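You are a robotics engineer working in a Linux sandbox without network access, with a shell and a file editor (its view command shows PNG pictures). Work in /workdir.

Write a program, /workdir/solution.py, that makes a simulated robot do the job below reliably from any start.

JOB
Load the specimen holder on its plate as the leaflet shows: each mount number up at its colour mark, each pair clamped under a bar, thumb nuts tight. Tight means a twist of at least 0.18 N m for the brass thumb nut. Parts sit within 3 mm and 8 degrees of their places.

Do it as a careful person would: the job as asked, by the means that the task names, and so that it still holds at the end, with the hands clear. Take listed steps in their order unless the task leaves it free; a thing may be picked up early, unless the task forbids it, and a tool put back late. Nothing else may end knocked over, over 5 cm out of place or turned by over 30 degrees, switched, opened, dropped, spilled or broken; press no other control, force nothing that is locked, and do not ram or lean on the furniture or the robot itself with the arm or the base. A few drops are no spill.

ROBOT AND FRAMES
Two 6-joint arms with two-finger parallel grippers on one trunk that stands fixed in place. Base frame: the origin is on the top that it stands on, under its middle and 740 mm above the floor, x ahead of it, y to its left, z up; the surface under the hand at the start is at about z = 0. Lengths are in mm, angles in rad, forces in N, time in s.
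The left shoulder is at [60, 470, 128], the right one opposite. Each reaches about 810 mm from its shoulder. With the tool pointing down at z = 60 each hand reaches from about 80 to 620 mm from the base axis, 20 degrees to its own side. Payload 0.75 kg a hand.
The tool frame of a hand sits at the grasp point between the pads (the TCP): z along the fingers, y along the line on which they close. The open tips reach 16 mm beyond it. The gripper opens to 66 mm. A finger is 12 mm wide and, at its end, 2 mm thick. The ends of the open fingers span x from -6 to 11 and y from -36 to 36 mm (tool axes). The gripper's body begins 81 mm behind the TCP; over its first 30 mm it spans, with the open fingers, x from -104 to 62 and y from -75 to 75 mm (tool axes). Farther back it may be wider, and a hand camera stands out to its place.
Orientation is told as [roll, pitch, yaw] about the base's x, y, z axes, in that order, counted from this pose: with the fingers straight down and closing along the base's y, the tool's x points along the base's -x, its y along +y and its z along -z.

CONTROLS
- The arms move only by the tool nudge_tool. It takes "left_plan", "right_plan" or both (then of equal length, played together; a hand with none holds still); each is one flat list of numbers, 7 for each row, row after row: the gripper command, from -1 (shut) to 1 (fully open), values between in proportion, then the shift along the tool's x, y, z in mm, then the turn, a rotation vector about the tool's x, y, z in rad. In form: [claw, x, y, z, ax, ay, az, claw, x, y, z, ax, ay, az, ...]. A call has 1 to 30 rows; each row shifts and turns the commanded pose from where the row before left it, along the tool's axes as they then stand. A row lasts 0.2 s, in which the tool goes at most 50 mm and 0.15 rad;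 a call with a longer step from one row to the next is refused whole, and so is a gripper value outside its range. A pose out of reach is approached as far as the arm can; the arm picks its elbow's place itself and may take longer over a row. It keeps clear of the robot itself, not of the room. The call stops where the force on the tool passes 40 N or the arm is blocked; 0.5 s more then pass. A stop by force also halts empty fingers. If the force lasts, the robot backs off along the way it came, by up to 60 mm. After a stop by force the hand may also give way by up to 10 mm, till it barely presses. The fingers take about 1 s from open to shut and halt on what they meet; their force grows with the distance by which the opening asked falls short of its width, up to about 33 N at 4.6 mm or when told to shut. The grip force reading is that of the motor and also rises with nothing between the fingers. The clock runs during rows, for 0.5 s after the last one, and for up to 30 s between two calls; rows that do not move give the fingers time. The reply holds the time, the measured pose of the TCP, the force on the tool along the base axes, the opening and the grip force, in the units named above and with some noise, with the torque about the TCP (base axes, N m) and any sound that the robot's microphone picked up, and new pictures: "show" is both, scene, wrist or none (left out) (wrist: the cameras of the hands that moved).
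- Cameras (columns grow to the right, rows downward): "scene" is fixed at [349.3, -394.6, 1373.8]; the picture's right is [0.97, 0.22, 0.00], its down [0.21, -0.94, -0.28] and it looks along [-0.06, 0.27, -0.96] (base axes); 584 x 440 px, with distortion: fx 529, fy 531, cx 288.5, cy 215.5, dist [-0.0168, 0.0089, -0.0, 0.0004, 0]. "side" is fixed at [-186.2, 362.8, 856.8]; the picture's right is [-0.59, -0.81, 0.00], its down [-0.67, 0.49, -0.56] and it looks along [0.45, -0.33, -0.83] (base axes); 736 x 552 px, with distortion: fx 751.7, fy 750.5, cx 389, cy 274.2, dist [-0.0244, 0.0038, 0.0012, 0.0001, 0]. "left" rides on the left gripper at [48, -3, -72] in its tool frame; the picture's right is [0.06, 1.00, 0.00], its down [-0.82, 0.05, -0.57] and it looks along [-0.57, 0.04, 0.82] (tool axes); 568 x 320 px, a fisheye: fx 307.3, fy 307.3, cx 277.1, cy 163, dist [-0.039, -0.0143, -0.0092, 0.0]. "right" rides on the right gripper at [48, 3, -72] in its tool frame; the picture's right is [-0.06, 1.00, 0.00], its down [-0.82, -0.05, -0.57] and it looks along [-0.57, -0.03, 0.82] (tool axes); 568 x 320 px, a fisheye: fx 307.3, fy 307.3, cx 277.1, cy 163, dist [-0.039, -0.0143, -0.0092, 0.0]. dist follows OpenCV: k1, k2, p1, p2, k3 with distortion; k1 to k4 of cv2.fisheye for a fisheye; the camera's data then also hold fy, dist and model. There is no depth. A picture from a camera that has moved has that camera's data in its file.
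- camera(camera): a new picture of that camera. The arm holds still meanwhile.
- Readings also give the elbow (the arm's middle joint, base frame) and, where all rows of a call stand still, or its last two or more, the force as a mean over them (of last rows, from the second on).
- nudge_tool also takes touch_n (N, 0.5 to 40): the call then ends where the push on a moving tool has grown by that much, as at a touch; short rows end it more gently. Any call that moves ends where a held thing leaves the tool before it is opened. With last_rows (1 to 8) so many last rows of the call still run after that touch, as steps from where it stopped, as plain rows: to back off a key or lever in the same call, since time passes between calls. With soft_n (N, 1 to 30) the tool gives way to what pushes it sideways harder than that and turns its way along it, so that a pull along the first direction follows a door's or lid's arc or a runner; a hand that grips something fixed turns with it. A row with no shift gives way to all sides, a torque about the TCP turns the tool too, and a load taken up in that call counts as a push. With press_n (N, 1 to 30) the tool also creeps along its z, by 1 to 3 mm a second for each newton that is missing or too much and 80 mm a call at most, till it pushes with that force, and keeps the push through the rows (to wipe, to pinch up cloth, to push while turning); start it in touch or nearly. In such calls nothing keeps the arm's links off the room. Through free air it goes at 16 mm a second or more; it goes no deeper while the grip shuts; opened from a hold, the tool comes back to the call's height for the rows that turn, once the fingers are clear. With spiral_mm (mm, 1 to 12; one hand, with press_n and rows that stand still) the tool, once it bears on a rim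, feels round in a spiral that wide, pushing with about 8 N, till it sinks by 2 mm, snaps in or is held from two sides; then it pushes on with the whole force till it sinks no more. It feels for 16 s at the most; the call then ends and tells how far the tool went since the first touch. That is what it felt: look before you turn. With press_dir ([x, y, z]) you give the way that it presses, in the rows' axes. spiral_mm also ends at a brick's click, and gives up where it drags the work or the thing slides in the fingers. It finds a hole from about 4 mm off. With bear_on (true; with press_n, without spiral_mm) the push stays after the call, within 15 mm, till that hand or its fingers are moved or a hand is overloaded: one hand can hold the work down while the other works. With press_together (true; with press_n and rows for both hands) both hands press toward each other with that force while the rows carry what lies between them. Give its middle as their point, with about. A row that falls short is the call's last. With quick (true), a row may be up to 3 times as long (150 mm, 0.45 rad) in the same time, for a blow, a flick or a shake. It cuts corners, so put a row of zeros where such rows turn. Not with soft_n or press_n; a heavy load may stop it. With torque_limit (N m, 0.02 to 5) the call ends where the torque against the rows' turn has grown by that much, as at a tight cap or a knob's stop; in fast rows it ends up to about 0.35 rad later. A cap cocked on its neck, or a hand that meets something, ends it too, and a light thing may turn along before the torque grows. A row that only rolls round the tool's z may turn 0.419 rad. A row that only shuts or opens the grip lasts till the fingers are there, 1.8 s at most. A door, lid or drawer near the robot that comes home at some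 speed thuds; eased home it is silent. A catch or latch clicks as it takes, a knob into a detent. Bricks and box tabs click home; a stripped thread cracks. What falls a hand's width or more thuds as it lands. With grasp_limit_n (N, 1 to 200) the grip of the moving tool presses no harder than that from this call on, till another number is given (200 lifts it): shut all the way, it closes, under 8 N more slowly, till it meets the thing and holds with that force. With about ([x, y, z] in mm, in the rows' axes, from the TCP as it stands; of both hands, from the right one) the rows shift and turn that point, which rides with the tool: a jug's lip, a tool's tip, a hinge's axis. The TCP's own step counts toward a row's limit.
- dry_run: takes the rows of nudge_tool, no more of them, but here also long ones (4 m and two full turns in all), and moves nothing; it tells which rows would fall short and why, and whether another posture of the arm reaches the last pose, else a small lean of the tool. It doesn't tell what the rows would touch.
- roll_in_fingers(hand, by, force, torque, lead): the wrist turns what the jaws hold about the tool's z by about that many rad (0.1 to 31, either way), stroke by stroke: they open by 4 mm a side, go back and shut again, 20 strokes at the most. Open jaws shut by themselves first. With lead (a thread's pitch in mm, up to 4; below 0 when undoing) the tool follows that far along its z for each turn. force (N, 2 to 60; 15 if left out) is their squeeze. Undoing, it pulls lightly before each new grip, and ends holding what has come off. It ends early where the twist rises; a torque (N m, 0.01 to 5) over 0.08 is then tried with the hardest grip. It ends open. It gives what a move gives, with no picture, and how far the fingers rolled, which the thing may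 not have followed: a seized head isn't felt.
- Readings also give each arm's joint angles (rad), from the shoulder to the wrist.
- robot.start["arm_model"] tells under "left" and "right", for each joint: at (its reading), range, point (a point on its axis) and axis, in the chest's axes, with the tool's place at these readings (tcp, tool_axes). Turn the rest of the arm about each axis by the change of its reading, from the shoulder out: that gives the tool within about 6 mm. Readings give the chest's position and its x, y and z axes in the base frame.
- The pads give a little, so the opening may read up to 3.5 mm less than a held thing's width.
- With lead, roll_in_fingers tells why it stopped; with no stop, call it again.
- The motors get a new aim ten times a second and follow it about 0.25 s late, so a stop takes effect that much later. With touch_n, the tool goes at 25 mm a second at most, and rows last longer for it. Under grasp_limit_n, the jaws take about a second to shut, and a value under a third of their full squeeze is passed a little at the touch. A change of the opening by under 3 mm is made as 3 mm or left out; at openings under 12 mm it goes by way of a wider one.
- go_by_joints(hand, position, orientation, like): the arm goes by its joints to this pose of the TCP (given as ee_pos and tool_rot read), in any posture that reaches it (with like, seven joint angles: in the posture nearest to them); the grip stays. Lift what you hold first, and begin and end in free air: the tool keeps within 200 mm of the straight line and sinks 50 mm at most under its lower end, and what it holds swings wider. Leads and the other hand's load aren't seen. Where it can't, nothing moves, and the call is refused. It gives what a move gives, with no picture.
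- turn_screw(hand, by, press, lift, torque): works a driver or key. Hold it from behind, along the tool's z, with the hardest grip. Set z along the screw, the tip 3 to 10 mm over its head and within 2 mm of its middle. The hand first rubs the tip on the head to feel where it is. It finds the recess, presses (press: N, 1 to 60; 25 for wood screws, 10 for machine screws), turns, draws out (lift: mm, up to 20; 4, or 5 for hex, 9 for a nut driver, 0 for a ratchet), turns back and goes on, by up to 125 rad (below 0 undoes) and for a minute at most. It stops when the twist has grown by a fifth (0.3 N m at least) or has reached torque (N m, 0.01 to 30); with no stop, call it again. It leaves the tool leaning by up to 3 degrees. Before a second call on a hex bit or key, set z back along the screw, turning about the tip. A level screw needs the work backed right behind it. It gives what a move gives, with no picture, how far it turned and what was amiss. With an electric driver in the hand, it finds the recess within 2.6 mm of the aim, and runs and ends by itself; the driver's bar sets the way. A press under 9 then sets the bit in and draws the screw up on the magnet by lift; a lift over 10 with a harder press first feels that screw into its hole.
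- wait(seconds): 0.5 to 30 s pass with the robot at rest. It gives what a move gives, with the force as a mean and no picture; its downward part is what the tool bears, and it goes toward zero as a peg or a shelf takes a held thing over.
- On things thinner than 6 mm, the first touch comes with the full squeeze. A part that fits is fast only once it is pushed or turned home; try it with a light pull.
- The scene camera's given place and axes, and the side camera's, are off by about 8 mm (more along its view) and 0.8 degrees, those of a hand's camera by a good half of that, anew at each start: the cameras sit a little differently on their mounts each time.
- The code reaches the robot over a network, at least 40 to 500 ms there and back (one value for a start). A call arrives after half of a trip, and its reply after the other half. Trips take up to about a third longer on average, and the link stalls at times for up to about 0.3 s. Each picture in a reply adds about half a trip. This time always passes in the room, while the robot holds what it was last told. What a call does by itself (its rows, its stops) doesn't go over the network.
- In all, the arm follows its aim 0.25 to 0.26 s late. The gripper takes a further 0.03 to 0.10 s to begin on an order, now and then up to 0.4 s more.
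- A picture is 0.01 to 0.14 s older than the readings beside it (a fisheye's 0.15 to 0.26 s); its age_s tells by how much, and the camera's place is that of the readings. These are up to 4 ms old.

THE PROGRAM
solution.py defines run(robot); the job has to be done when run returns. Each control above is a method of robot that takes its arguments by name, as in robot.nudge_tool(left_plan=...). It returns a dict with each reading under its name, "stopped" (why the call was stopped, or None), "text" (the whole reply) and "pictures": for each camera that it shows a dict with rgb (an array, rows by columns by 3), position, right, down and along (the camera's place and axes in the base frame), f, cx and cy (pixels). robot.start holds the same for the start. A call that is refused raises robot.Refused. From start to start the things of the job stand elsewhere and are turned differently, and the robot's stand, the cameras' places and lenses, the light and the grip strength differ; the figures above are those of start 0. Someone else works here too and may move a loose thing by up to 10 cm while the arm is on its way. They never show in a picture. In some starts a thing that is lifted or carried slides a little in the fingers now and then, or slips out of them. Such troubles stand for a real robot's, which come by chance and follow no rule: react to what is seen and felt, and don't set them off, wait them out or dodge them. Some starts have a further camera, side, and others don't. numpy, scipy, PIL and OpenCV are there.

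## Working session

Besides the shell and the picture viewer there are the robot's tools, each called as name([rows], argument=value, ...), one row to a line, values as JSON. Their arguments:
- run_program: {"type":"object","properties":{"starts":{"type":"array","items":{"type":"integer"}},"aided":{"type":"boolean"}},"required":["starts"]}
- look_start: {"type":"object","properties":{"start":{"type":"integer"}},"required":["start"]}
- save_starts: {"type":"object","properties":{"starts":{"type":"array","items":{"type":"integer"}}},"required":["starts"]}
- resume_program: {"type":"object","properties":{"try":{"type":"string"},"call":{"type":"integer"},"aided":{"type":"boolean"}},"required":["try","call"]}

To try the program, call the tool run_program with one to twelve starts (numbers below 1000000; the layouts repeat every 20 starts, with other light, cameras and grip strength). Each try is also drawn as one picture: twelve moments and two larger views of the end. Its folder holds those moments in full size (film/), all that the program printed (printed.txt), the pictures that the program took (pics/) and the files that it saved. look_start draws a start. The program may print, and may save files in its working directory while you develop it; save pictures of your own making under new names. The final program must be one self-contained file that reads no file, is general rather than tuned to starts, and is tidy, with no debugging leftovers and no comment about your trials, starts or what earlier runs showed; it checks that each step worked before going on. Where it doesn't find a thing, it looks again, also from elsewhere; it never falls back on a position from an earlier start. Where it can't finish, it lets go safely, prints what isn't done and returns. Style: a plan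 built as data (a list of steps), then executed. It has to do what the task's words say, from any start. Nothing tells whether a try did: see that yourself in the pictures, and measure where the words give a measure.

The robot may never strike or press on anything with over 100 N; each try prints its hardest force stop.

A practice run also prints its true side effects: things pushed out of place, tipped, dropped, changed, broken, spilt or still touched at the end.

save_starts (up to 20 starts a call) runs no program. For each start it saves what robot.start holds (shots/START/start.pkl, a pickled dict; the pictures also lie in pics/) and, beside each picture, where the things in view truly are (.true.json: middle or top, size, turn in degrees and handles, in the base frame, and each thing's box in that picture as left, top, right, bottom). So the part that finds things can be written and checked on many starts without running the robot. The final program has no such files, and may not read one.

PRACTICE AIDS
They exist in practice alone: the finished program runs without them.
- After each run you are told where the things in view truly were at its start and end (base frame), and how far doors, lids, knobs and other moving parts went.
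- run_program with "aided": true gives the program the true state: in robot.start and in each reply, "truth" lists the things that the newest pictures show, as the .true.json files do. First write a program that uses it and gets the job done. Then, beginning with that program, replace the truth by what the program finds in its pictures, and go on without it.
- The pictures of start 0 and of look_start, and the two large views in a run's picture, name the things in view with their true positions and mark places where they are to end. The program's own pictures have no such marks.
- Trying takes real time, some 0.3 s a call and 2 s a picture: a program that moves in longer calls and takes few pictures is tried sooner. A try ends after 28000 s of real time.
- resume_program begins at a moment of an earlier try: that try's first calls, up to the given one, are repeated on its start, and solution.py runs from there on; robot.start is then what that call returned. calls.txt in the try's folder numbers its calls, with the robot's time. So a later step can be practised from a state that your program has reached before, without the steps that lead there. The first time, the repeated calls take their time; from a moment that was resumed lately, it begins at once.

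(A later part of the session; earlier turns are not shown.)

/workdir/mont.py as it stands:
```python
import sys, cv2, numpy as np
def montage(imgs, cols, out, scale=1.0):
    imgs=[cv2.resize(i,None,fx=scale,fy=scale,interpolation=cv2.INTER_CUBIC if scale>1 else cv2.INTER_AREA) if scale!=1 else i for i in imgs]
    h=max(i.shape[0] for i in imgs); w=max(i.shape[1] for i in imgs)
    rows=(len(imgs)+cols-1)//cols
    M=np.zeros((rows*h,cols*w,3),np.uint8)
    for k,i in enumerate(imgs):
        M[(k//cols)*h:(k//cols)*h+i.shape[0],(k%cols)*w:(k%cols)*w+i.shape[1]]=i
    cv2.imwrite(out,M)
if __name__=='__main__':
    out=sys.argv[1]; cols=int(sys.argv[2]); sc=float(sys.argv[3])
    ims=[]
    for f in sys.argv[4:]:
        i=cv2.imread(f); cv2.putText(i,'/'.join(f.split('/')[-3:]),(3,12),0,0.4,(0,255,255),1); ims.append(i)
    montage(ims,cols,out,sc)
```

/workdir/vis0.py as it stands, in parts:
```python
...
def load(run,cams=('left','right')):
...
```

```bash
cd /workdir && cat src/d_parts.py src/e_station.py
```

```text
# ---------------------------------------------------------------- finding the parts

# Tests on a colour's logarithms against the board's wood: red over green, blue over green, and brightness.
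TINTS = {
    'red': lambda r, b, l: (r > 0.5) & (b > -0.7),
    'green': lambda r, b, l: (r < -0.35) & (b < np.minimum(0.4, -0.3 - r)),
    'black': lambda r, b, l: (abs(r + 0.25) < 0.2) & (b > 0.2) & (b < 0.9) & (l < 0.1) | (l < -2.1) & (abs(r) < 0.45),
    'brass': lambda r, b, l: (b < -0.52) & (r > -0.4) & (r < 0.8) & (l > -3.6) | (l > 0.2) & (b < 0.5),
    'steel': lambda r, b, l: (abs(r + 0.3) < 0.25) & (b > 0.25) & (b < 0.9) & (l > -1.2),
}
STOCK = {('disc', 'steel'): 1, ('bar', 'black'): 3, ('mount', 'red'): 2, ('mount', 'green'): 2,
         ('mount', 'black'): 2, ('nut', 'brass'): 3}
WOOD = np.array([(x, y, BOARD_TOP) for x in range(-112, 116, 8) for y in range(-392, 393, 8)])
LEAFLET = Thing('leaflet', Shape([box(40, 213, -20, 330, (40, 0))]), pose((127, 0, 0), rot(Y * 36 * DEG)))


def in_sight(view, P, things, margin):
    shown = view.shows(P)
    for thing in things:
        shown[shown] = ~thing.hides(P[shown], view.eye, margin)
    return shown


def wood_colour(view, things):
    """The logarithm of the board's colour in this view, or None if it shows too little of it."""
    P = WOOD[(np.abs(WOOD[:, :2]).max(1) > PLATE_HALF + 12) & (np.linalg.norm(WOOD - view.eye, axis=1) < 350)]
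    P = P[in_sight(view, P, [BOARD], -0.3) & in_sight(view, P, things, 3)]
    return np.median(np.log(view.sample(view.pixels(P[None]))[0] + 0.003), axis=0) if len(P) > 30 else None


def tinted(view, P, colour):
    """Which of the points (an array of rows of them) show that colour."""
    red, green, blue = np.moveaxis(np.log(view.sample(view.pixels(P)) + 0.003) - view.wood, -1, 0)
    return TINTS[colour](red - green, blue - green, (red + green + blue) / 3)


def has_colour(view, thing, others):
    """Whether a thing shows its colour inside its edges and, if it is the disc, its marks where they belong."""
    if thing.kind == 'disc':
        patch = np.array(list(itertools.product((-3, 0, 3), (-7, 0, 7), (DISC_TOP,))))
        shares = []
        for colour in ('red', 'green'):
            P = apply(thing.T @ flat(polar(60, MARKS[colour]), MARKS[colour]), patch)
            P = P[in_sight(view, P, others, 1) & in_sight(view, P, [thing], -0.3)]
            if len(P) > 3:
                shares.append(tinted(view, P[None], colour).mean())
        return bool(shares) and np.mean(shares) > 0.5
    P = thing.p + 0.78 * (edges_in(view, [thing], others)[:, :3] - thing.p)
    return len(P) > 0 and tinted(view, P[None], thing.colour).mean() > 0.45


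def stands_out(view, thing, others):
    """Whether a thing's colour ends at its outline."""
    E = edges_in(view, [thing], others)
    rays = E[:, :3] - view.eye
    aside = 4 * unit(np.cross(rays, E[:, 3:]))
    P = view.eye + 1.5 * np.vstack([rays + aside, rays - aside])
    P = P[in_sight(view, P, [thing, *others], 2)]
    return len(P) == 0 or tinted(view, P[None], thing.colour).mean() < 0.3


def exposure(view, thing, others):
    """The share of a thing's outline that the view shows."""
    return len(edges_in(view, [thing], others)) / len(thing.edges_from(view.eye))


def align(view, thing, others, trust, expected=None):
    """Moves a thing to where the view shows it and tells how well it fits there."""
    expected = thing.T if expected is None else expected
    fit(view, edges_in(view, [thing], others), thing, expected, trust, (5, 4, 3))
    return fit(view, edges_in(view, [thing], others), thing, expected, trust, (3, 2, 2))


def slid(view, thing, pixels):
    """The thing's pose after a move at its own height by which its picture moves so far."""
    return shifted(thing.T, view.onto(view.pixels(thing.p) + pixels, thing.p[2]) - thing.p)


def top_under(P, supports):
    return np.max([s.top_under(P) for s in supports], axis=0)


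def float_height(thing, supports):
    """How far a thing is above what would carry it."""
    P = thing.points
    return np.min(P[:, 2] - top_under(P, supports))


def lies_flat(thing):
    return abs(thing.T[2, 2]) > np.cos(9 * DEG)


def levelled(T):
    """The pose turned the short way till its z is plumb."""
    up = Z * np.sign(T[2, 2])
    return pose(T[:3, 3], rot(unit(np.cross(T[:3, 2], up)) * np.arccos(min(1, abs(T[2, 2])))) @ T[:3, :3])


LEVELS = 0, BOARD_TOP, RACK_TOP, PLATE_TOP, PLATE_TOP + DISC_TOP
FLAT, TILTED = spread(np.array([6, 6, 0.25]), np.array([0.05, 0.05, 10])), spread(np.array([6, 6, 0.7]), 10)


def rested(view, thing, supports, others):
    """A loose thing fitted to the view so that it rests on something, with the score of that fit."""
    thing = thing.at(thing.T)
    if not lies_flat(thing):
        align(view, thing, others, spread(np.array([6, 6, 3]), 10))
    is_flat = lies_flat(thing)
    thing.T = levelled(thing.T) if is_flat else thing.T
    foot, pixel, fits = thing.p[2] - thing.points[:, 2].min(), view.pixels(thing.p), [thing]
    for level in LEVELS:
        there = thing.at(pose(view.onto(pixel, level + foot), thing.T[:3, :3]))
        if is_flat:
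            on_rack = level == RACK_TOP and thing.kind in ('disc', 'bar')
            rests = on_rack or abs(top_under(there.p[None], supports)[0] - level) < 2
        else:
            rests = -3 < float_height(there, supports) < (1 if level == 0 else 6)
        if rests:
            there.score = align(view, there, others, FLAT if is_flat else TILTED).quality - 0.1 * (not is_flat)
            fits.append(there)
    return max(fits, key=lambda f: f.score)


def is_real(view, thing, others, leniency=0.0):
    """Whether a fitted thing is more than a chance likeness."""
    return (thing.score + leniency > (0.66 if thing.colour == 'black' else 0.54)
            and has_colour(view, thing, others) and stands_out(view, thing, others)
            and min(other.distance(thing.points).min() for other in [LEAFLET, *others]) > -3)


def postures(kind):
    """The ways in which a part may lie, roughly: the usual ones, then the others."""
    def turned(step, tilts, axis=Y, period=360):
        return [rot(Z * a * DEG) @ rot(axis * t * DEG) for t in tilts for a in range(0, period, step)]
    return {'disc': [turned(6, [0])],
            'bar': [turned(10, [0], period=180), turned(10, [90], X, 180) + turned(15, [22])],
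            'mount': [[np.eye(3)], turned(30, [30, 60, 90])],
            'nut': [[np.eye(3)], turned(30, [30, 60, 90, 120, 150]) + [rot(Y * np.pi)]]}[kind]


def recognise(view, kind, colour, pixel, supports, others):
    """The part of that sort which the view shows near the pixel, or None."""
    found = []
    for rank, turns in enumerate(postures(kind)):
        tried = []
        for R in turns:
            thing = Thing(kind, SHAPES[kind], pose(view.onto(pixel, 25), R), colour)
            height = RACK_TOP if kind == 'disc' else 25 - float_height(thing, supports)
            thing.T = pose(view.onto(pixel, height), R)
            span = int(4 + 0.55 * thing.shape.radius * view.f[0] / np.linalg.norm(thing.p - view.eye))
            E = edges_in(view, [thing])
            if len(E) > 25:
                score, shift = view.slide(E, min(span, 44))
                tried.append((score / len(E) ** 0.5, thing.at(slid(view, thing, shift))))
        for _, thing in sorted(tried, key=lambda t: -t[0])[:3 + 5 * rank]:
            thing = rested(view, thing, supports, others)
            if exposure(view, thing, others) > (0.7 if lies_flat(thing) else 0.85) and is_real(view, thing, others):
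                found.append(thing)
        if any(thing.score > 0.75 for thing in found):
            break
    return max(found, key=lambda thing: thing.score, default=None)


def blobs(view, kind, colour, hiding):
    """Pixels at the middles of patches of that colour and about the size of that part, on the board and round it."""
    size = {'disc': 100, 'bar': 22}.get(kind, 26)
    x, y = np.meshgrid(np.arange(-260, 230, 2.0), np.arange(-250, 251, 2.0) + np.clip(view.eye[1], -280, 280))
    P = np.dstack([x, y, np.full_like(x, 22)])
    near = np.hypot(x - view.eye[0], y - view.eye[1]) < 1.2 * (view.eye[2] - 22)
    near[near] = view.shows(P[near])
    near &= tinted(view, P, colour)
    near[near] = in_sight(view, P[near], hiding, 2)
    density, around = (cv2.GaussianBlur(near.astype(np.float32), (0, 0), size / k) for k in (7, 3))
    density -= 0.6 * around
    peaks = (density > 0.25) & (density >= cv2.dilate(density, np.ones((int(size / 2) | 1,) * 2)))
    spots = []
    for p in P[peaks][np.argsort(-density[peaks])]:
        if all(np.linalg.norm(p - other) > size / 2 for other in spots):
            spots.append(p)
    return [view.pixels(p) for p in spots[:10]]


# ---------------------------------------------------------------- the station

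SIDES = {'left': 1, 'right': -1}
BENCH = Thing('bench', Shape([box(2000, 2000, -100, 0)]), np.eye(4))
UNSEEN = Thing('unseen', Shape([box(2000, 2000, -100, BOARD_TOP + 22)]
                               + [box(2000, 1000, -100, 62, (0, side * 1415)) for side in (-1, 1)]), np.eye(4))

# Looks over an arm's own half of the board, from which it also learns its errors:
# x, y toward its own side, height, yaw toward its own side, lean (mm, degrees).
LESSONS = [(-30, 60, 190, 0, 0), (-30, 60, 160, -85, 0), (-50, 80, 120, 60, 15), (0, 200, 150, 90, 0),
           (0, 300, 150, 90, 0), (0, 390, 150, 90, 0), (-30, 330, 120, -20, -12), (-60, 60, 90, -40, -18)]


def gaze(p, height, yaw, lean=0.0, angle=24 * DEG):
    """The tool pose from which the hand's camera sees p, `height` beyond the grasp point, between the fingers."""
    return hand_pose(p, yaw, lean) @ pose(((72 + height) * np.tan(angle) - 48, 0, -height))


def find_board(picture):
    """Where the robot's base stands in the work's frame, by a fixed camera's picture, or None."""
    given = given_pose(picture)
    view = View(picture, shifted(given, -320 * X))
    wide = itertools.product((-60, 60), range(-240, 241, 120), range(-12, 13, 3))
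    search_camera(view, [BOARD], [lambda T, s=s: flat((s[0], s[1], 0), s[2] * DEG) @ T for s in wide], 44)
    close = itertools.product((-30, 0, 30), (-1.5, 0, 1.5))
    search_camera(view, [BOARD], [lambda T, s=s: flat(Z * s[0], s[1] * DEG) @ T for s in close], 10)
    match = locate_camera(view, [BOARD], [], spread(60, 3))
    if match.hits < 200:
        return None
    board = given @ inv(view.T)
    return inv(flat(board[:3, 3] * (1, 1, 0), yaw_of(board)))


def search_hand_camera(view, things, wide):
    """Finds a hand camera's pose from far off."""
    rolled = lambda shift, roll: lambda T: shifted(T, shift) @ flat((0, 0, 0), roll * DEG)
    places = (-25, 0, 25) if wide else (0,)
    search_camera(view, things, [rolled((x, y, z), roll) for x in places for y in places
                                 for z in (-16, 0, 16) for roll in range(-8, 9, 2)], 44)
    search_camera(view, things, [rolled((x, y, z), roll) for x in (-8, 0, 8) for y in (-8, 0, 8)
                                 for z in (-7, 0, 7) for roll in (-1.2, 0, 1.2)], 20)
    return locate_camera(view, things, [], spread(15, 5), (8, 6, 5, 4, 4))


class Station:
    """The arms, and what is known of the things on the bench."""

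    def __init__(self, robot):
        self.robot, self.arms = robot, {side: Arm(robot, side) for side in SIDES}
        self.loose, self.placed, self.wood = [], [], {}
        self.held = self.hold = None  # the part in a hand and its pose in the tool's frame
        self.busy = set(SIDES)

    # -- getting about

    def obstacles(self):
        mast = Thing('mast', Shape([cylinder(65, 0, 1500)]), self.arms['left'].base)
        return [BENCH, BOARD, LEAFLET, mast] + self.placed + self.loose

    def room(self, P, without=None):
        """How near the points come to each obstacle."""
        return np.array([t.distance(P).min() for t in self.obstacles() if t is not without])

    def travel(self, arm, goal):
        """Takes the hand up, across and down to the goal, no higher than the things on the way ask for."""
        if self.busy - {arm.side}:
            self.park(self.arms[(self.busy - {arm.side}).pop()])
        self.busy.add(arm.side)
        self.cross(arm, goal)

    def cross(self, arm, goal):
        start, P = arm.tool, hand_points(max(arm.grip, arm.opening))
        if self.held:
            P = np.vstack([P, apply(self.hold, self.held.shape.points)])
        for height in range(50, 300, 8):
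            ends = [shifted(T, Z * max(0, height - T[2, 3])) for T in (start, goal)]
            swept = np.vstack([apply(arm.tool_at(q), P) for q in arm.path(ends[1:], 18, ends[0])])
            if min(self.room(swept).min(), UNSEEN.distance(swept).min()) > 9:
                break
        else:
            raise Trouble(f'the {arm.side} hand finds no free way')
        joints = arm.path(ends[:1], 14) + arm.path(ends[1:], 35, ends[0]) + arm.path([goal], 14, ends[1])
        arm.drive(joints, min(0.5 + np.linalg.norm(gap(goal, start)[:3]) / 200, 1))

    def park(self, arm):
        self.cross(arm, arm.base @ hand_pose((80, 270 * SIDES[arm.side], 220)))
        self.busy.discard(arm.side)

    def visit(self, arm, T):
        """Takes the empty hand to a pose to look from, if it can be there."""
        P = apply(T, hand_points(OPEN))
        if arm.joints_for(T) is None or min(self.room(P).min(), UNSEEN.distance(P).min()) < 15:
            return False
        arm.grip = OPEN
        self.travel(arm, T)
        return True

    # -- looking

    def look(self, arm):
        """Takes a picture with a hand and brings all that it shows up to date."""
        view, others = arm.picture(), self.placed + self.loose
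        if self.held:
            self.sight_held(arm, view)
            others = others + [self.held]
        if len(arm.sightings) < 3:
            match = search_hand_camera(view, [BOARD], wide=not arm.sightings)
        else:
            match = locate_camera(view, [BOARD], others, spread(2.5, 0.6), (7, 5, 4))
        predicted = arm.tool @ arm.mount
        log('  look', arm.side, match.hits, round(match.share, 2), gap(view.T, predicted)[:3], gap(view.T, predicted)[3:] / DEG)  #dev
        if match.share > 0.6 and match.hits > (40 if len(arm.sightings) >= 3 else 90):
            arm.learn(view, match)
        view.T = arm.tool @ arm.mount
        if self.held:
            self.held.T = arm.tool @ self.hold
        wood = wood_colour(view, others)
        view.wood = self.wood[arm.side] = self.wood.get(arm.side) if wood is None else wood
        if len(arm.sightings) >= 3 and view.wood is not None:
            self.track(view)
            self.detect(view)
        return view

    def others(self, thing=None):
        return [t for t in self.placed + self.loose + [self.held] if t and t is not thing]

    def supports(self):
        return [BOARD] + self.placed

    def track(self, view):
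        """Refits the loose parts that are well in view, and forgets those that are no longer there."""
        for thing in list(self.loose):
            others = self.others(thing)
            if np.linalg.norm(thing.p - view.eye) < 260 and exposure(view, thing, others) > 0.75:
                fitted = rested(view, thing, self.supports(), others)
                if is_real(view, fitted, others, 0.08):
                    thing.T, thing.score = fitted.T, fitted.score
                else:
                    log('   forget', thing.kind, thing.colour, thing.p, round(fitted.score, 2))  #dev
                    self.loose.remove(thing)

    def detect(self, view):
        """Looks for parts of the sorts of which not all are surely known."""
        for sort, count in STOCK.items():
            if sum((t.kind, t.colour) == sort and (t.score > 0.7 or t not in self.loose) for t in self.others()) >= count:
                continue
            for pixel in blobs(view, *sort, [LEAFLET] + self.others()):
                if not any(t.hides(view.onto(pixel, 0)[None], view.eye, 0)[0] for t in self.others()):
                    thing = recognise(view, *sort, pixel, self.supports(), self.others())
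                    if thing:
                        log('   found', *sort, thing.p, round(tilt_of(thing.T) / DEG), round(thing.score, 2))  #dev
                        self.loose.append(thing)
            known = [t for t in self.others() if (t.kind, t.colour) == sort]
            for thing in sorted(known, key=lambda t: (t in self.loose, -t.score))[count:]:
                self.loose.remove(thing)

    def sight_held(self, arm, view):
        """Measures how the held part sits between the fingers."""
        expected = arm.tool @ self.hold
        trust = spread(np.array([2, 0.7, 1.5]), np.array([1.5, 5, 2]), arm.tool[:3, :3])
        fits = []
        for slip in (0, 1):
            thing = self.held.at(expected)
            if slip:
                thing.T = slid(view, thing, view.slide(edges_in(view, [thing]), 24)[1])
            thing.score = align(view, thing, [], trust, expected).quality
            fits.append(thing)
        best = max(fits, key=lambda t: t.score)
        log('   held', [round(t.score, 2) for t in fits], gap(inv(arm.tool) @ best.T, self.hold)[:3], gap(inv(arm.tool) @ best.T, self.hold)[3:] / DEG, 'at', (inv(arm.tool) @ best.T)[:3, 3])  #dev
        if best.score > 0.5:
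            self.hold = inv(arm.tool) @ best.T
        self.held.T = arm.tool @ self.hold

    def get_bearings(self):
        """Finds the board, and lets each arm look over its half of it."""
        base = None
        for picture in (self.robot.start['pictures'].get(name) for name in ('scene', 'side')):
            base = find_board(picture) if base is None and picture else base
        if base is None:
            raise Trouble('the work board is not to be seen')
        for arm in self.arms.values():
            arm.base = arm.rough_base = base
        for side, arm in self.arms.items():
            for x, y, height, yaw, lean in LESSONS:
                if self.visit(arm, gaze((x, y * SIDES[side], 20), height, yaw * SIDES[side] * DEG, lean * DEG)):
                    if len(arm.finger_sightings) < 2:
                        arm.sight_fingers()
                    self.look(arm)
            if len(arm.sightings) < 4 or not arm.finger_sightings:
                raise Trouble(f'the {side} hand cannot get its bearings')

    def find(self, sort):
        """The known loose parts of a sort; if there is none, the hands look for one."""
        known = lambda: [t for t in self.loose if (t.kind, t.colour) == sort]
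        for side, x, y, yaw in [(s, 0, y, yaw) for yaw in (90, 0, -90) for s in ('right', 'left') for y in (390, 300, 200, 80)]:
            if known():
                return known()
            if self.visit(self.arms[side], gaze((x, y * SIDES[side], 20), 140, yaw * SIDES[side] * DEG)):
                self.look(self.arms[side])
        raise Trouble('none is to be seen')
```

```bash
cd /workdir && cat src/f_job.py; cat u17.py; ls runs
```

```text
# ---------------------------------------------------------------- handling

@dataclass(frozen=True)
class Handling:
    width: float  # between the pads
    grip: float  # how far over its origin it is gripped
    foot: float  # how far under its origin it ends
    entry: float  # how far it slides into its seat
    grips: int  # degrees between the ways to grip it
    turns: int  # degrees between the ways it fits its seat
    leans: tuple = (0, -12, 12, -20, 20)  # of the fingers against its axis, as it goes in


HANDLING = {'disc': Handling(24, 24.5, 0, 16, 15, 360), 'mount': Handling(30, 6.5, 11, 9, 15, 15),
            'bar': Handling(16, 1.5, 5, 17, 180, 180), 'nut': Handling(26, 2, 7.5, 7, 15, 15, (0,))}
PAD = np.array([1.5, 0, 11.5])  # the spot between the pads that comes to the gripped spot
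HOVER = 32


@dataclass(frozen=True)
class Step:
    """A part and its seat, on the board (the disc) or on the disc (all others)."""
    name: str
    sort: tuple
    seat: np.ndarray


PLAN = [Step('disc onto the pins', ('disc', 'steel'), pose(Z * PLATE_TOP))]
PLAN += [Step(f'{c} mount {i + 1} into its pocket', ('mount', c), pose(p + Z * (LEDGE + 11)))
         for c in MARKS for i, p in enumerate(POCKETS[c])]
PLAN += [Step(f'bar over the {c} pair', ('bar', 'black'), flat(p + Z * (LEDGE + 27), MARKS[c] + np.pi / 2))
         for c, p in STUDS.items()]
PLAN += [Step(f'nut tight on the {c} pair', ('nut', 'brass'), pose(p + Z * (LEDGE + 39.5))) for c, p in STUDS.items()]


class Job(Station):

    # -- choosing how to move a part

    def strain(self, arm, T, opening, without=None):
        """How awkward it is for the hand to take or leave a part at this pose; infinite if it cannot."""
        if T[2, 2] > -0.6 or not all(arm.reaches(there) for there in (T, shifted(T, Z * 45))):
            return np.inf
        P = apply(T, hand_points(opening))
        room = self.room(P, without)
        q = arm.joints_for(T) if room.min() > 0.8 else None
        if q is None:
            return np.inf
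        overhang = np.sum((np.abs(P[:, 1]) > BOARD_HALF[1] + 10) & (P[:, 2] < 65))
        return np.sum(np.maximum(0, 7 - room) ** 2) + 2 * q[5] ** 2 + 30 * (1 + T[2, 2]) + 0.1 * overhang

    def grasps(self, arm, part):
        """The ways for an arm to take a part, the best first: strain, tool pose in the part's frame, lean to its axis."""
        how, ways = HANDLING[part.kind], []
        for lean in how.leans if tilt_of(part.T) < 9 * DEG else range(-130, 131, 10):
            for turn in range(0, 360, how.grips):
                grasp = hand_pose(Z * how.grip, turn * DEG, lean * DEG) @ pose(-PAD)
                T = part.T @ grasp
                if abs(T[2, 1]) < 0.35:
                    strain = self.strain(arm, T, how.width + 12, part) + 100 * T[2, 1] ** 2 + 3 * abs(lean)
                    ways += [(strain, grasp, lean)] * bool(strain < np.inf)
        return sorted(ways, key=lambda way: way[0])

    def placing(self, arm, part, hold, seat, period, tips=(0,)):
        """The least strain of leaving a part at a seat, and the part's pose for it in the seat's frame.

        It may be turned by any multiple of the period, and tipped about the closing line by one of the given angles.
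        """
        best, foot = (np.inf, None), HANDLING[part.kind].foot
        for tip in tips:
            tipped = part.at(pose(R=rot(hold[1, :3] * tip * DEG)))
            tipped.T[2, 3] = -foot - tipped.points[:, 2].min()
            for turn in range(0, 360, period):
                offset = flat((0, 0, 0), turn * DEG) @ tipped.T
                strain = self.strain(arm, seat @ offset @ inv(hold), HANDLING[part.kind].width + 8, part) + 3 * abs(tip)
                best = min(best, (strain, offset), key=lambda b: b[0])
        return best

    def free_spots(self, part):
        """Places on the board to leave a part for the while, the nearest first."""
        spots = [flat((x, y, BOARD_TOP + HANDLING[part.kind].foot), np.pi / 2)
                 for x in (-111, -65, -20, 25, 70) for y in range(-360, 81, 20) if x < -100 or y < -120]
        things = [t for t in self.loose if t is not part]
        spots = [T for T in spots if float_height(part.at(T), self.supports()) > -1
                 and all(t.distance(part.at(T).points).min() > 22 for t in things)]
        return sorted(spots, key=lambda T: np.linalg.norm(T[:3, 3] - part.p))

    def choose(self, parts, seat):
        """The part, arm and grasp to go on with, and a spot on the way if the part cannot go straight to its seat."""
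        how = HANDLING[parts[0].kind]
        ways = []
        for part, arm in itertools.product(parts, self.arms.values()):
            grasps = self.grasps(arm, part)
            if how.turns == how.grips == 15:  # round: its turn in the hand does not matter at the seat
                grasps = {lean: (strain, grasp, lean) for strain, grasp, lean in reversed(grasps)}.values()
            extra = 100 * max(0, 0.7 - part.score) + 5 * (arm.side not in self.busy)
            ways += [(strain + extra, part, arm, grasp, lean) for strain, grasp, lean in grasps]
        ways.sort(key=lambda way: way[0])
        best, direct = np.inf, None
        for strain, part, arm, grasp, lean in ways:
            if strain < best and abs(lean) <= max(how.leans):
                strain += self.placing(arm, part, inv(grasp), seat, how.turns)[0]
                if strain < best:
                    best, direct = strain, (part, arm, grasp, None)
        if direct:
            return direct
        plain = inv(hand_pose(Z * how.grip) @ pose(-PAD))
        finishers = [arm for arm in self.arms.values() if self.placing(arm, parts[0], plain, seat, min(how.turns, how.grips))[0] < np.inf]
        for _, part, arm, grasp, lean in ways:
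            for spot in self.free_spots(part):
                if (any(other.reaches(shifted(hand_pose(spot[:3, 3]), Z * 90)) for other in finishers)
                        and self.placing(arm, part, inv(grasp), spot, how.grips, self.tips(lean))[0] < np.inf):
                    return part, arm, grasp, spot
        raise Trouble('no hand can move it')

    @staticmethod
    def tips(lean):
        return range(-20, 21, 5) if abs(lean) > 20 else (0,)

    # -- taking and leaving

    def pick(self, arm, part, grasp):
        """Takes a part, unless a close look shows it other than it seemed."""
        how, seemed = HANDLING[part.kind], part.T
        arm.grip = how.width + 12
        self.travel(arm, part.T @ grasp @ pose((10, 0, -HOVER)))
        view = self.look(arm)
        if part in self.loose and part.score < 0.8:
            better = recognise(view, part.kind, part.colour, view.pixels(part.p), self.supports(), self.others(part))
            if better and better.score > part.score + 0.04:
                self.loose[self.loose.index(part)] = better
        change, T = gap(part.T, seemed), part.T @ grasp
        log(' pick', part.kind, part.colour, part.p, round(part.score, 2), 'change', change[:3], change[3:] / DEG, truth(part))  #dev
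        if (part not in self.loose or np.linalg.norm(change[:3]) > 8 or np.linalg.norm(change[3:]) > 10 * DEG
                or self.strain(arm, T, arm.grip, part) == np.inf):
            return False
        arm.move(T @ pose(-Z * 18), T @ pose(-Z * 4), pace=10)
        arm.settle(T, 1.3)
        log('   at', gap(T, arm.tool)[:3])  #dev
        arm.set_grip(0)
        log('   gripped', arm.opening, arm.reply[arm.side + '_grasp_force'])  #dev
        self.loose.remove(part)
        if not -5 < arm.opening - how.width < 2:
            raise Trouble('the fingers did not close on it')
        self.held, self.hold = part, inv(arm.tool) @ part.T
        self.hold[1, 3] -= apply(self.hold, Z * how.grip)[1]
        return True

    def carry(self, arm, T):
        """Takes the held part to a pose and looks from there."""
        self.travel(arm, T @ inv(self.hold))
        self.check_grip(arm)
        return self.look(arm)

    def check_grip(self, arm):
        if arm.opening < HANDLING[self.held.kind].width - 6:
            raise Trouble('it slipped out of the fingers')

    def let_go(self, arm):
        """Opens the fingers as far as there is room, and draws the hand back."""
        part, width = self.held, HANDLING[self.held.kind].width
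        part.T, self.held = arm.tool @ self.hold, None
        roomy = self.room(apply(arm.tool, hand_points(width + 12))).min() > 1.5
        arm.set_grip(width + (12 if roomy else 7))
        arm.move(arm.tool @ pose(-Z * HOVER), pace=8)
        return part

    def set_down(self, arm, spot):
        """Leaves the held part upright at a free spot."""
        part, how = self.held, HANDLING[self.held.kind]
        for attempt in range(2):
            lean = np.arccos(-self.hold[2, 2]) / DEG
            offset = self.placing(arm, part, self.hold, spot, how.grips, self.tips(lean))[1]
            if offset is None:
                raise Trouble('there is no room to put it down')
            if attempt == 0:
                self.carry(arm, shifted(spot @ offset, Z * 26))
        if any(t.distance(part.at(spot).points).min() < 8 for t in self.loose):
            raise Trouble('something is in the way')
        T = spot @ offset @ inv(self.hold)
        arm.move(shifted(T, Z * 5), pace=10)
        arm.move(shifted(T, -Z * 1), pace=3, trust=0)
        log(' set down', gap(T, arm.tool)[:3])  #dev
        self.loose.append(self.let_go(arm))
        part.T = pose(spot[:3, 3], levelled(part.T)[:3, :3])
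        self.look(arm)

    def fetch(self, step):
        """Gets a part for this step into a hand that can put it in its seat."""
        for leg in range(8):
            part, arm, grasp, spot = self.choose(self.find(step.sort), self.host().T @ step.seat)
            log('choose', arm.side, part.p, round(tilt_of(part.T) / DEG), None if spot is None else spot[:3, 3])  #dev
            if self.pick(arm, part, grasp):
                if spot is None:
                    return arm
                self.set_down(arm, spot)
        raise Trouble('it cannot be got hold of')

    # -- putting parts in

    def host(self):
        """What the next part goes onto."""
        return self.placed[0] if self.placed else BOARD

    def sight_host(self, view):
        """The pose of what the next part goes onto, as this view shows it."""
        seen = self.host().at(self.host().T)
        match = align(view, seen, self.others(self.host()), spread(1.5, np.array([0.4, 0.4, 1])))
        log('   host', match.hits, round(match.share, 2), gap(seen.T, self.host().T)[:3], gap(seen.T, self.host().T)[3:] / DEG)  #dev
        return seen.T if match.share > 0.5 and match.hits > 40 else self.host().T

    def line_up(self, arm, step):
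        """Brings the held part close over its seat, and tells where that is."""
        part, how = self.held, HANDLING[self.held.kind]
        seat = self.host().T @ step.seat
        offset = self.placing(arm, part, self.hold, seat, how.turns)[1]
        if offset is None:
            raise Trouble('the hand has no room at its seat')
        above = max(how.entry + 12, PLATE_TOP + STUD_TOP + 10 + how.foot - seat[2, 3] if self.placed else 0)
        view = self.carry(arm, shifted(seat @ offset, Z * above))
        for attempt in range(3):
            goal = self.sight_host(view) @ step.seat @ offset
            T = shifted(goal, Z * (how.entry + 6)) @ inv(self.hold)
            if attempt and np.linalg.norm(gap(T, arm.tool)[:3]) < 2.5:
                break
            if not attempt:
                arm.settle(shifted(T, Z * (above - how.entry - 6)), 2.5)
                arm.move(T, pace=10)
            arm.settle(T, 1.5)
            view = self.look(arm)
        return goal

    def push_in(self, arm, goal, depth):
        """Slides the held part into its seat, and tells how far it stays above it."""
        how = HANDLING[self.held.kind]
        foot = pose(-Z * how.foot)
        above = lambda: (arm.tool @ self.hold)[2, 3] - goal[2, 3]
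        arm.lower(self.hold @ foot, shifted(goal, Z * (how.entry - 2.5)) @ foot)
        log('   lowered', gap(arm.tool @ self.hold @ foot, goal @ foot)[:3], arm.reply[arm.side + '_ft_force'])  #dev
        for height in depth:
            arm.move(shifted(goal, Z * height) @ inv(self.hold), pace=4, trust=0)
            log('   pushed', height, gap(arm.tool @ self.hold, goal)[:3], gap(arm.tool @ self.hold, goal)[3:] / DEG, arm.reply[arm.side + '_ft_force'])  #dev
            if above() > height + 4:
                break
        return above()

    def put_in(self, arm, step):
        how = HANDLING[self.held.kind]
        for attempt in range(3):
            goal = self.line_up(arm, step)
            if self.held.kind == 'nut':
                self.push_in(arm, goal, [2])
                self.screw(arm, goal)
                break
            if self.push_in(arm, goal, [how.entry - 8, -1.5] if how.entry > 12 else [-1.5]) < 2.5:
                break
            arm.move(shifted(arm.tool, Z * (how.entry + 6)), pace=8)
        else:
            raise Trouble('it does not go into its seat')
        part = self.let_go(arm)
        part.T = goal
        self.placed.append(part)
        view = self.look(arm)
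        seen = part.at(goal)
        match = align(view, seen, self.others(part), spread(np.array([2, 2, 2]), np.array([2, 2, 5])))
        log(' placed', step.name, match.hits, round(match.quality, 2), gap(seen.T, goal)[:3], gap(seen.T, goal)[3:] / DEG, truth(part))  #dev
        if part.kind == 'disc':
            part.T = flat((*seen.p[:2], PLATE_TOP), yaw_of(seen.T))

    def screw(self, arm, goal):
        for i in range(4):
            reply = self.robot.roll_in_fingers(hand=arm.side, by=25, force=20, torque=0.3, lead=1.0)
            arm.read(reply)
            arm.aim = arm.q.copy()
            log('   roll', gap(arm.tool @ self.hold, goal)[:3], reply['text'])  #dev
            if reply['stopped']:
                break

    def recover(self):
        """Frees the hands after trouble."""
        for side in self.busy:
            arm = self.arms[side]
            if self.held:
                arm.set_grip(HANDLING[self.held.kind].width + 10)
                self.held = None
            arm.move(shifted(arm.tool, Z * 40), pace=10)

    def run(self):
        self.get_bearings()
        for step in PLAN:
            log('STEP', step.name)  #dev
            for attempt in range(3):
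                try:
                    self.put_in(self.fetch(step), step)
                    break
                except Trouble as trouble:
                    print(f'{step.name}: {trouble}')
                    log('TROUBLE', trouble)  #dev
                    self.recover()
            else:
                return
        for arm in self.arms.values():
            self.park(arm)


def run(robot):
    Job(robot).run()
from u1 import *
import sys
def series(run,h):
    log=pickle.load(open('runs/'+run+'/log.pkl','rb'))
    class R: start=log[0][2]
    a=Arm(R,h); C=a.links.tool.copy(); out=[]; qc=a.q.copy()
    for n,k,r in log[1:]:
        if n not in('nudge_tool','camera'): break
        if h+'_plan' in k:
            P=np.reshape(k[h+'_plan'],(-1,7))
            for row in P: C=C@nudged(np.eye(4),row[1:])
            a.read(r); q2=a.links.inverse(C,a.q)
            if r['stopped']: break
            out.append((r['n'],len(P),q2,a.q.copy(),C.copy(),a.links.forward(a.q)[0],np.array(r[h+'_ft_force'])))
    return out
if __name__=='__main__':
    S=series(sys.argv[1],sys.argv[2]); np.set_printoptions(formatter={'float':lambda x:'%6.1f'%x})
    for p,s in zip(S,S[1:]):
        if int(sys.argv[3])<=s[0]<=int(sys.argv[4]):
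            print(s[0],'%2d'%s[1],'dcmd',np.clip((s[2]-p[2])*1e3,-999,999) if s[2] is not None and p[2] is not None else None,'dq',np.clip((s[3]-p[3])*1e3,-999,999),'c-q',(s[2]-s[3])*1e3 if s[2] is not None else None)
002_start0
003_start0
004_start0
004_start1
004_start7
005_start14
005_start15
005_start16
005_start3
006_start14
006_start3
007_start15
007_start16
007_start3
008_start0
008_start1
009_start0
009_start1
```

View /workdir/start0/pics/000_side.png

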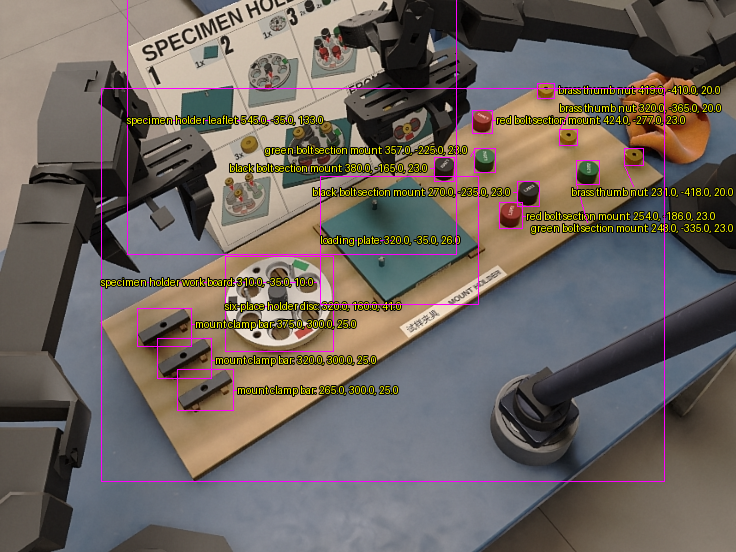

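```bash
cd /workdir && cat u1.py | head -30; python u17.py 009_start1 left 0 130
```

```text
from sol import *
import pickle, time, json, glob
from mont import montage
np.set_printoptions(precision=2,suppress=True,linewidth=200)
def draw(v,E,s=1,im=None,col=(0,255,255)):
    if im is None: im=cv2.resize(v.rgb[...,::-1],None,fx=s,fy=s,interpolation=cv2.INTER_CUBIC)
    for u in v.pixels(E[:,:3]): cv2.circle(im,(int((u[0]+.5)*s*4-2),int((u[1]+.5)*s*4-2)),3,col,-1,cv2.LINE_AA,2)
    return im
def given(p): return from_axes(p['position'],[p['right'],p['down'],p['along']])
if __name__=='__main__':
  ims=[]
  for i in range(20):
    s=pickle.load(open(f'shots/{i}/start.pkl','rb'))
    for cam in('scene','side'):
        p=s['pictures'][cam]; t=time.time()
        G=given(p); v=View(p,shifted(G,[-320,0,0]))
        search_camera(v,[BOARD],[lambda T,x=x,y=y,a=a:flat((x,y,0),a*DEG)@T for x in(-60,60) for y in range(-240,241,120) for a in range(-12,13,3)],44)
        search_camera(v,[BOARD],[lambda T,z=z,a=a:flat((0,0,z),a*DEG)@T for z in(-30,0,30) for a in (-1.5,0,1.5)],10)
        m=locate_camera(v,[BOARD],[],spread(60,3))
        B=G@inv(v.T)
        print(i,cam,m.hits,m.tried,B[:3,3],rotvec(B[:3,:3])/DEG,round(time.time()-t,2))
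        if cam=='scene' and i<6: ims.append(draw(v,edges_in(v,[BOARD])))
  montage(ims,3,'v/m.png')
5 23 dcmd [-251.6 -103.8  194.4   66.1 -119.7 -999.0] dq [-245.3  -86.0  180.8   65.2 -119.8 -999.0] c-q [  -5.3  -18.7    5.5    8.6   -5.5   -8.1]
8 30 dcmd [ -25.2   51.5   98.6  241.3 -203.4  999.0] dq [ -26.7   31.2   96.8  237.6 -201.1  999.0] c-q [  -3.8    1.5    7.4   12.2   -7.8    2.8]
9  8 dcmd [  -0.4    2.6    9.4   20.4  -19.0  189.8] dq [  -1.0    4.5   14.7   22.8  -24.1  189.1] c-q [  -3.3   -0.4    2.1    9.7   -2.7    3.5]
11 12 dcmd [-110.9  -59.8  -80.5 -265.2  190.3  506.3] dq [-110.8  -42.7  -70.1 -257.3  185.8  507.5] c-q [  -3.4  -17.5   -8.4    1.8    1.8    2.3]
13  8 dcmd [-239.3 -193.4  237.0   -2.7  -34.8 -245.8] dq [-239.1 -199.8  225.5   -2.4  -30.5 -239.9] c-q [  -3.6  -11.1    3.1    1.5   -2.4   -3.6]
15  7 dcmd [-292.0 -108.4  111.3   -2.3   13.1 -292.2] dq [-294.5 -108.9  110.5    0.4    8.7 -295.2] c-q [  -1.1  -10.7    3.9   -1.2    2.0   -0.6]
17 30 dcmd [  45.0 -443.9  458.0   15.2 -230.8 -999.0] dq [  42.1 -450.9  458.0   13.4 -230.0 -999.0] c-q [   1.9   -3.6    3.9    0.6    1.2   -3.4]
19 15 dcmd [ 892.4  656.2 -363.0 -201.3 -334.9  656.9] dq [ 893.2  647.3 -346.3 -217.1 -330.6  664.2] c-q [   1.1    5.2  -12.9   16.4   -3.0  -10.7]
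21 14 dcmd [ 298.2 -460.8  -80.7  190.6  774.4  887.6] dq [ 304.4 -448.4  -77.2  192.6  761.5  882.2] c-q [  -5.1   -7.2  -16.4   14.4    9.8   -5.4]
42 15 dcmd [-796.7  550.5  -26.8    3.6 -482.9 -999.0] dq [-797.0  538.5  -37.3   10.2 -468.4 -999.0] c-q [  -4.8    4.7   -5.8    7.8   -4.8  -13.3]
44  7 dcmd [  -3.2   66.5   24.2   -6.5  -96.5   -6.5] dq [  -5.8   66.7   10.6   -5.5  -95.1  -18.8] c-q [  -2.2    4.6    7.8    6.8   -6.1   -1.0]
45  2 dcmd [   5.6    7.4    7.1    5.6  -14.2   13.1] dq [   0.1    6.2    7.9    5.1  -14.4   12.6] c-q [   3.4    5.9    6.9    7.3   -6.0   -0.6]
46  2 dcmd [  -0.0    0.0   -0.0    0.0    0.0   -0.0] dq [  -0.8    3.3   -0.8   -0.4    1.5   -0.5] c-q [   4.1    2.6    7.7    7.7   -7.5   -0.1]
47 14 dcmd [ 322.4  401.9 -734.5   -2.5  328.7  328.3] dq [ 324.2  407.5 -712.6   -5.3  317.7  333.2] c-q [   2.3   -3.0  -14.2   10.5    3.4   -4.9]
49  2 dcmd [   2.1  -31.2   -8.7    3.2    6.4   -7.3] dq [   0.3    0.9  -17.2    4.7   15.7   -9.0] c-q [   4.1  -35.1   -5.7    9.0   -5.9   -3.3]
50  2 dcmd [   1.3    1.7   27.2   -4.8  -28.5    8.5] dq [   1.5   -0.0    9.9   -4.1  -19.3    1.5] c-q [   4.0  -33.3   11.6    8.3  -15.2    3.8]
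51  2 dcmd [   0.3   -1.2    5.1    5.4   -3.7    2.5] dq [   0.2   -0.9   13.2    0.2  -12.8    8.5] c-q [   4.1  -33.6    3.5   13.5   -6.0   -2.2]
52  2 dcmd [  -2.4   -0.7  -14.0    1.1   10.2   -6.8] dq [  -0.2   -0.6   -3.4    1.1    9.2   -5.0] c-q [   1.8  -33.7   -7.0   13.5   -5.0   -4.0]
54  2 dcmd [  -0.3   12.5    6.2    2.6  -14.8    1.7] dq [   0.1   -1.2    0.4    2.9  -14.1   -2.5] c-q [   1.5  -19.9   -1.2   13.3   -5.7    0.1]
55  2 dcmd [   0.3    6.6    0.1   -2.1    9.9    0.5] dq [  -0.5    0.5   -0.8    1.8    8.1   -0.5] c-q [   2.3  -13.8   -0.4    9.3   -3.9    1.1]
56  2 dcmd [   0.9   -7.0    3.3   -0.5   -8.3    1.3] dq [   0.6    0.2    0.1   -0.7   -3.2    1.6] c-q [   2.5  -20.9    2.8    9.5   -8.9    0.7]
57  2 dcmd [  -1.0   -0.1    0.2   -3.1    3.1   -1.0] dq [  -0.2    0.4    0.1    0.0   -0.4   -0.2] c-q [   1.7  -21.4    2.9    6.4   -5.4   -0.0]
58  5 dcmd [   0.2   29.6   -0.0    3.0    1.9   -0.2] dq [   0.2   12.0    5.1    1.5   -2.9   -1.4] c-q [   1.7   -3.7   -2.2    7.8   -0.7    1.3]
59  4 dcmd [   3.0   -1.7   28.1   -6.3  -33.1    7.0] dq [   2.4    1.0   24.9  -10.8  -33.1    9.9] c-q [   2.3   -6.4    1.0   12.4   -0.8   -1.6]
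60  5 dcmd [  -3.5   10.9   15.0    4.2  -26.0   -5.0] dq [  -2.6    6.9   11.9    7.3  -21.2   -6.0] c-q [   1.4   -2.3    4.1    9.2   -5.6   -0.7]
61  2 dcmd [   0.0    0.0    0.0    0.0   -0.0   -0.0] dq [   0.7    0.6   -0.2   -4.1    0.3    3.1] c-q [   0.7   -2.9    4.3   13.3   -5.9   -3.8]
62  7 dcmd [   0.6  -62.7  -64.2   -4.3   95.0    3.8] dq [   0.1  -38.0  -47.5    0.6   84.9    3.3] c-q [   1.2  -27.6  -12.4    8.5    4.2   -3.3]
64  8 dcmd [ 157.1  188.4 -198.7  -29.7 -189.0 -110.3] dq [ 155.8  161.9 -201.0  -30.3 -179.0 -110.9] c-q [   2.5   -1.1  -10.0    9.0   -5.8   -2.8]
66  7 dcmd [  -7.8   89.6  -53.0    8.6  -20.9   18.0] dq [  -4.3   90.6  -62.5    4.6  -22.6   15.9] c-q [  -0.9   -2.1   -0.6   13.0   -4.1   -0.7]
67  2 dcmd [   2.1    6.6  -13.6   -2.0   -6.2   -6.7] dq [  -0.2    8.9  -11.1    0.9   -0.9   -1.7] c-q [   1.4   -4.4   -3.1   10.1   -9.4   -5.7]
68  2 dcmd [  -0.3  -25.7   17.3   -3.9   -3.0   -0.8] dq [  -0.0    0.3    7.5   -3.5   -6.9   -6.4] c-q [   1.2  -30.5    6.8    9.7   -5.5   -0.1]
69  2 dcmd [  -0.0   -1.7    1.3    5.0    7.6    7.7] dq [   0.2   -0.5    3.7    7.1    0.8    3.0] c-q [   1.0  -31.7    4.5    7.6    1.3    4.5]
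70  2 dcmd [   0.0   -1.6  -12.3   -6.5    0.1    1.2] dq [  -0.0   -0.8   -7.3   -2.9    6.3    2.3] c-q [   1.1  -32.5   -0.6    3.9   -4.9    3.4]
71  2 dcmd [  -0.0    0.0   -0.0    0.0    0.0   -0.0] dq [   0.2   -0.1   -2.2   -7.4    1.9   10.3] c-q [   0.9  -32.3    1.7   11.4   -6.8   -7.0]
72 15 dcmd [-105.7 -532.0  663.9   28.3 -127.7 -125.4] dq [-102.1 -542.2  661.3   27.6 -126.1 -123.6] c-q [  -2.7  -22.2    4.3   12.1   -8.3   -8.8]
74  7 dcmd [   3.3   66.5   67.4    2.0 -119.8   -2.5] dq [   0.5   42.5   64.9   -1.9 -117.3   -1.2] c-q [   0.1    1.8    6.8   16.0  -10.9  -10.1]
76  2 dcmd [  -0.5  -12.8   -5.5   -0.9   -4.9    2.1] dq [  -0.6   -0.0   -0.2    2.7   -2.8   -2.5] c-q [   0.3  -11.0    1.4   12.3  -12.9   -5.4]
77  5 dcmd [   0.2   27.0    2.5   -1.0    4.8    0.9] dq [   0.7   14.0    2.4    0.1   -6.5    2.4] c-q [  -0.2    2.0    1.6   11.2   -1.7   -7.0]
78  6 dcmd [   0.9    3.7   33.9   -2.2  -52.3    5.1] dq [  -0.9    7.3   26.4    0.3  -44.6   -3.0] c-q [   1.6   -1.6    9.0    8.8   -9.4    1.1]
79  2 dcmd [   0.0   -0.0    0.0    0.0   -0.0   -0.0] dq [  -0.1    0.2    3.1   -6.9   -3.6   13.3] c-q [   1.7   -1.7    5.9   15.6   -5.8  -12.2]
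80  7 dcmd [   0.6  -96.9  -24.3   -2.0   86.7    7.7] dq [   2.1  -79.5   -6.4   -2.4   76.6    8.0] c-q [   0.1  -19.1  -12.1   16.0    4.3  -12.4]
82 18 dcmd [ 422.6 -703.6  258.7   -3.2  678.7  999.0] dq [ 427.3 -711.9  259.1    2.2  679.4  999.0] c-q [  -4.5  -10.8  -12.5   10.6    3.7   -3.2]
```

```bash
cd /workdir && python - <<'E'
import pickle
log=pickle.load(open('runs/009_start1/log.pkl','rb'))
print(log[0][2]['arm_model'])
for n,k,r in log[60:64]:
    print(n,{a:(b if not isinstance(b,list) else len(b)) for a,b in k.items()}); print(r['text'][:1500])
E
```

```text
{'left': {'at': [0.26354, -0.33126, 0.0, 1.57062, -0.0007, 1.91393, 0.26285], 'range': [[-3.05433, 3.05433], [-1.81514, 1.22173], [0.0, 0.0], [0.03491, 3.10669], [-3.05433, 3.05433], [-1.8326, 2.19911], [-3.05433, 3.05433]], 'point': [[60.0, 470.0, -48.0], [60.0, 470.0, 0.0], [60.0, 470.0, 0.0], [20.2, 480.7, 303.1], [202.8, 431.5, 368.2], [294.1, 406.9, 400.7], [292.9, 407.2, 296.0]], 'axis': [[0.0, 0.0, -1.0], [0.2604, 0.9655, 0.0], [0.0, 0.0, 0.0], [0.2604, 0.9655, 0.0], [-0.913, 0.2463, -0.3253], [0.2602, 0.9656, 0.0007], [0.0111, -0.0037, 0.9999]], 'slides': [False, False, False, False, False, False, False], 'tcp': [291.9, 407.6, 201.0], 'tool_axes': [[-0.9999, -0.0004, 0.0103], [-0.0004, 1.0, 0.0037], [-0.0103, 0.0037, -0.9999]]}, 'right': {'at': [0.00192, -0.0658, 0.0, 1.73102, -0.0007, 1.49173, -0.00349], 'range': [[-3.05433, 3.05433], [-1.81514, 1.22173], [0.0, 0.0], [0.03491, 3.10669], [-3.05433, 3.05433], [-1.8326, 2.19911], [-3.05433, 3.05433]], 'point': [[60.0, -470.0, -48.0], [60.0, -470.0, 0.0], [60.0, -470.0, 0.0], [99.7, -469.9, 303.3], [298.8, -469.5, 284.4], [398.3, -469.4, 275.0], [396.7, -469.4, 170.3]], 'axis': [[0.0, 0.0, 1.0], [-0.0019, 1.0, 0.0], [0.0, 0.0, 0.0], [-0.0019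, 1.0, 0.0], [0.9955, 0.0019, -0.0943], [-0.002, 1.0, -0.0006], [-0.0153, -0.0007, -0.9999]], 'slides': [False, False, False, False, False, False, False], 'tcp': [395.4, -469.5, 75.3], 'tool_axes': [[-0.9999, -0.0046, 0.0145], [-0.0046, 1.0, -0.0006], [-0.0145, -0.0007, -0.9999]]}}
nudge_tool {'left_plan': 35}
clock: 141.7
left_ee_pos: [317.8, 64.9, 61.9]
left_tool_rot: [-0.054, 0.009, -0.738]
left_ft_force: [0.8, -0.8, 0.4]
left_torque: [-0.06, 0.2, -0.04]
left_finger_gap: 23.4
left_grasp_force: 33.2
left_joint angles: [0.981, 0.503, 0.0, 1.412, 0.058, 1.225, 0.223]
left_elbow: [169.0, 307.1, 362.1]
right_ee_pos: [75.0, -270.8, 218.3]
right_tool_rot: [0.037, 0.007, 0.043]
right_ft_force: [0.2, 0.7, 0.8]
right_torque: [0.0, 0.0, -0.01]
right_finger_gap: 66.1
right_grasp_force: 0.1
right_joint angles: [1.482, -0.553, 0.0, 2.114, 0.012, 1.546, 1.438]
right_elbow: [50.9, -576.9, 414.2]
left joints allow a turn about the tool's z of: [3.142, -2.793]
chest position: [-0.0, -0.1, 128.0]
chest axes: [[1.0, 0.0, 0.0], [0.0, 1.0, 0.0], [0.0, 0.0, 1.0]]
nudge_tool {'left_plan': 14}
clock: 143.0
left_ee_pos: [318.1, 65.2, 61.6]
left_tool_rot: [-0.05, 0.009, -0.737]
left_ft_force: [-0.4, 0.9, 0.3]
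left_mean force: [-0.07, 0.31, 0.98]
left_torque: [0.05, -0.01, 0.01]
left_finger_gap: 36.4
left_grasp_force: 0.2
left_joint angles: [0.981, 0.503, 0.0, 1.412, 0.056, 1.223, 0.225]
left_elbow: [169.1, 305.9, 362.0]
right_ee_pos: [75.0, -270.8, 218.3]
right_tool_rot: [0.037, 0.007, 0.043]
right_ft_force: [0.0, 0.6, 0.5]
right_mean force: [0.47, 0.96, -0.12]
right_torque: [-0.02, -0.03, -0.03]
right_finger_gap: 66.1
right_grasp_force: 0.0
right_joint angles: [1.482, -0.555, 0.0, 2.114, 0.012, 1.546, 1.438]
right_elbow: [50.9, -576.9, 414.2]
left joints allow a turn about the tool's z of: [3.142, -2.793]
chest position: [-0.0, -0.1, 128.0]
chest axes: [[1.0, 0.0, 0.0], [0.0, 1.0, 0.0], [0.0, 0.0, 1.0]]
nudge_tool {'left_plan': 49}
clock: 145.1
left_ee_pos: [317.0, 66.1, 93.4]
left_tool_rot: [-0.052, 0.009, -0.738]
left_ft_force: [-0.2, -0.8, -1.4]
left_torque: [-0.05, -0.07, 0.01]
left_finger_gap: 36.4
left_grasp_force: 0.1
left_joint angles: [0.981, 0.464, 0.0, 1.365, 0.056, 1.309, 0.229]
left_elbow: [164.1, 314.0, 369.9]
right_ee_pos: [74.9, -270.9, 218.3]
right_tool_rot: [0.037, 0.007, 0.043]
right_ft_force: [1.1, 1.3, -0.4]
right_torque: [0.04, -0.02, 0.01]
right_finger_gap: 66.1
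right_grasp_force: 0.0
right_joint angles: [1.484, -0.555, 0.0, 2.114, 0.012, 1.546, 1.438]
right_elbow: [50.9, -576.9, 414.2]
left joints allow a turn about the tool's z of: [3.142, -2.793]
chest position: [-0.0, -0.1, 128.0]
chest axes: [[1.0, 0.0, 0.0], [0.0, 1.0, 0.0], [0.0, 0.0, 1.0]]
camera {'camera': 'left'}
taken
```

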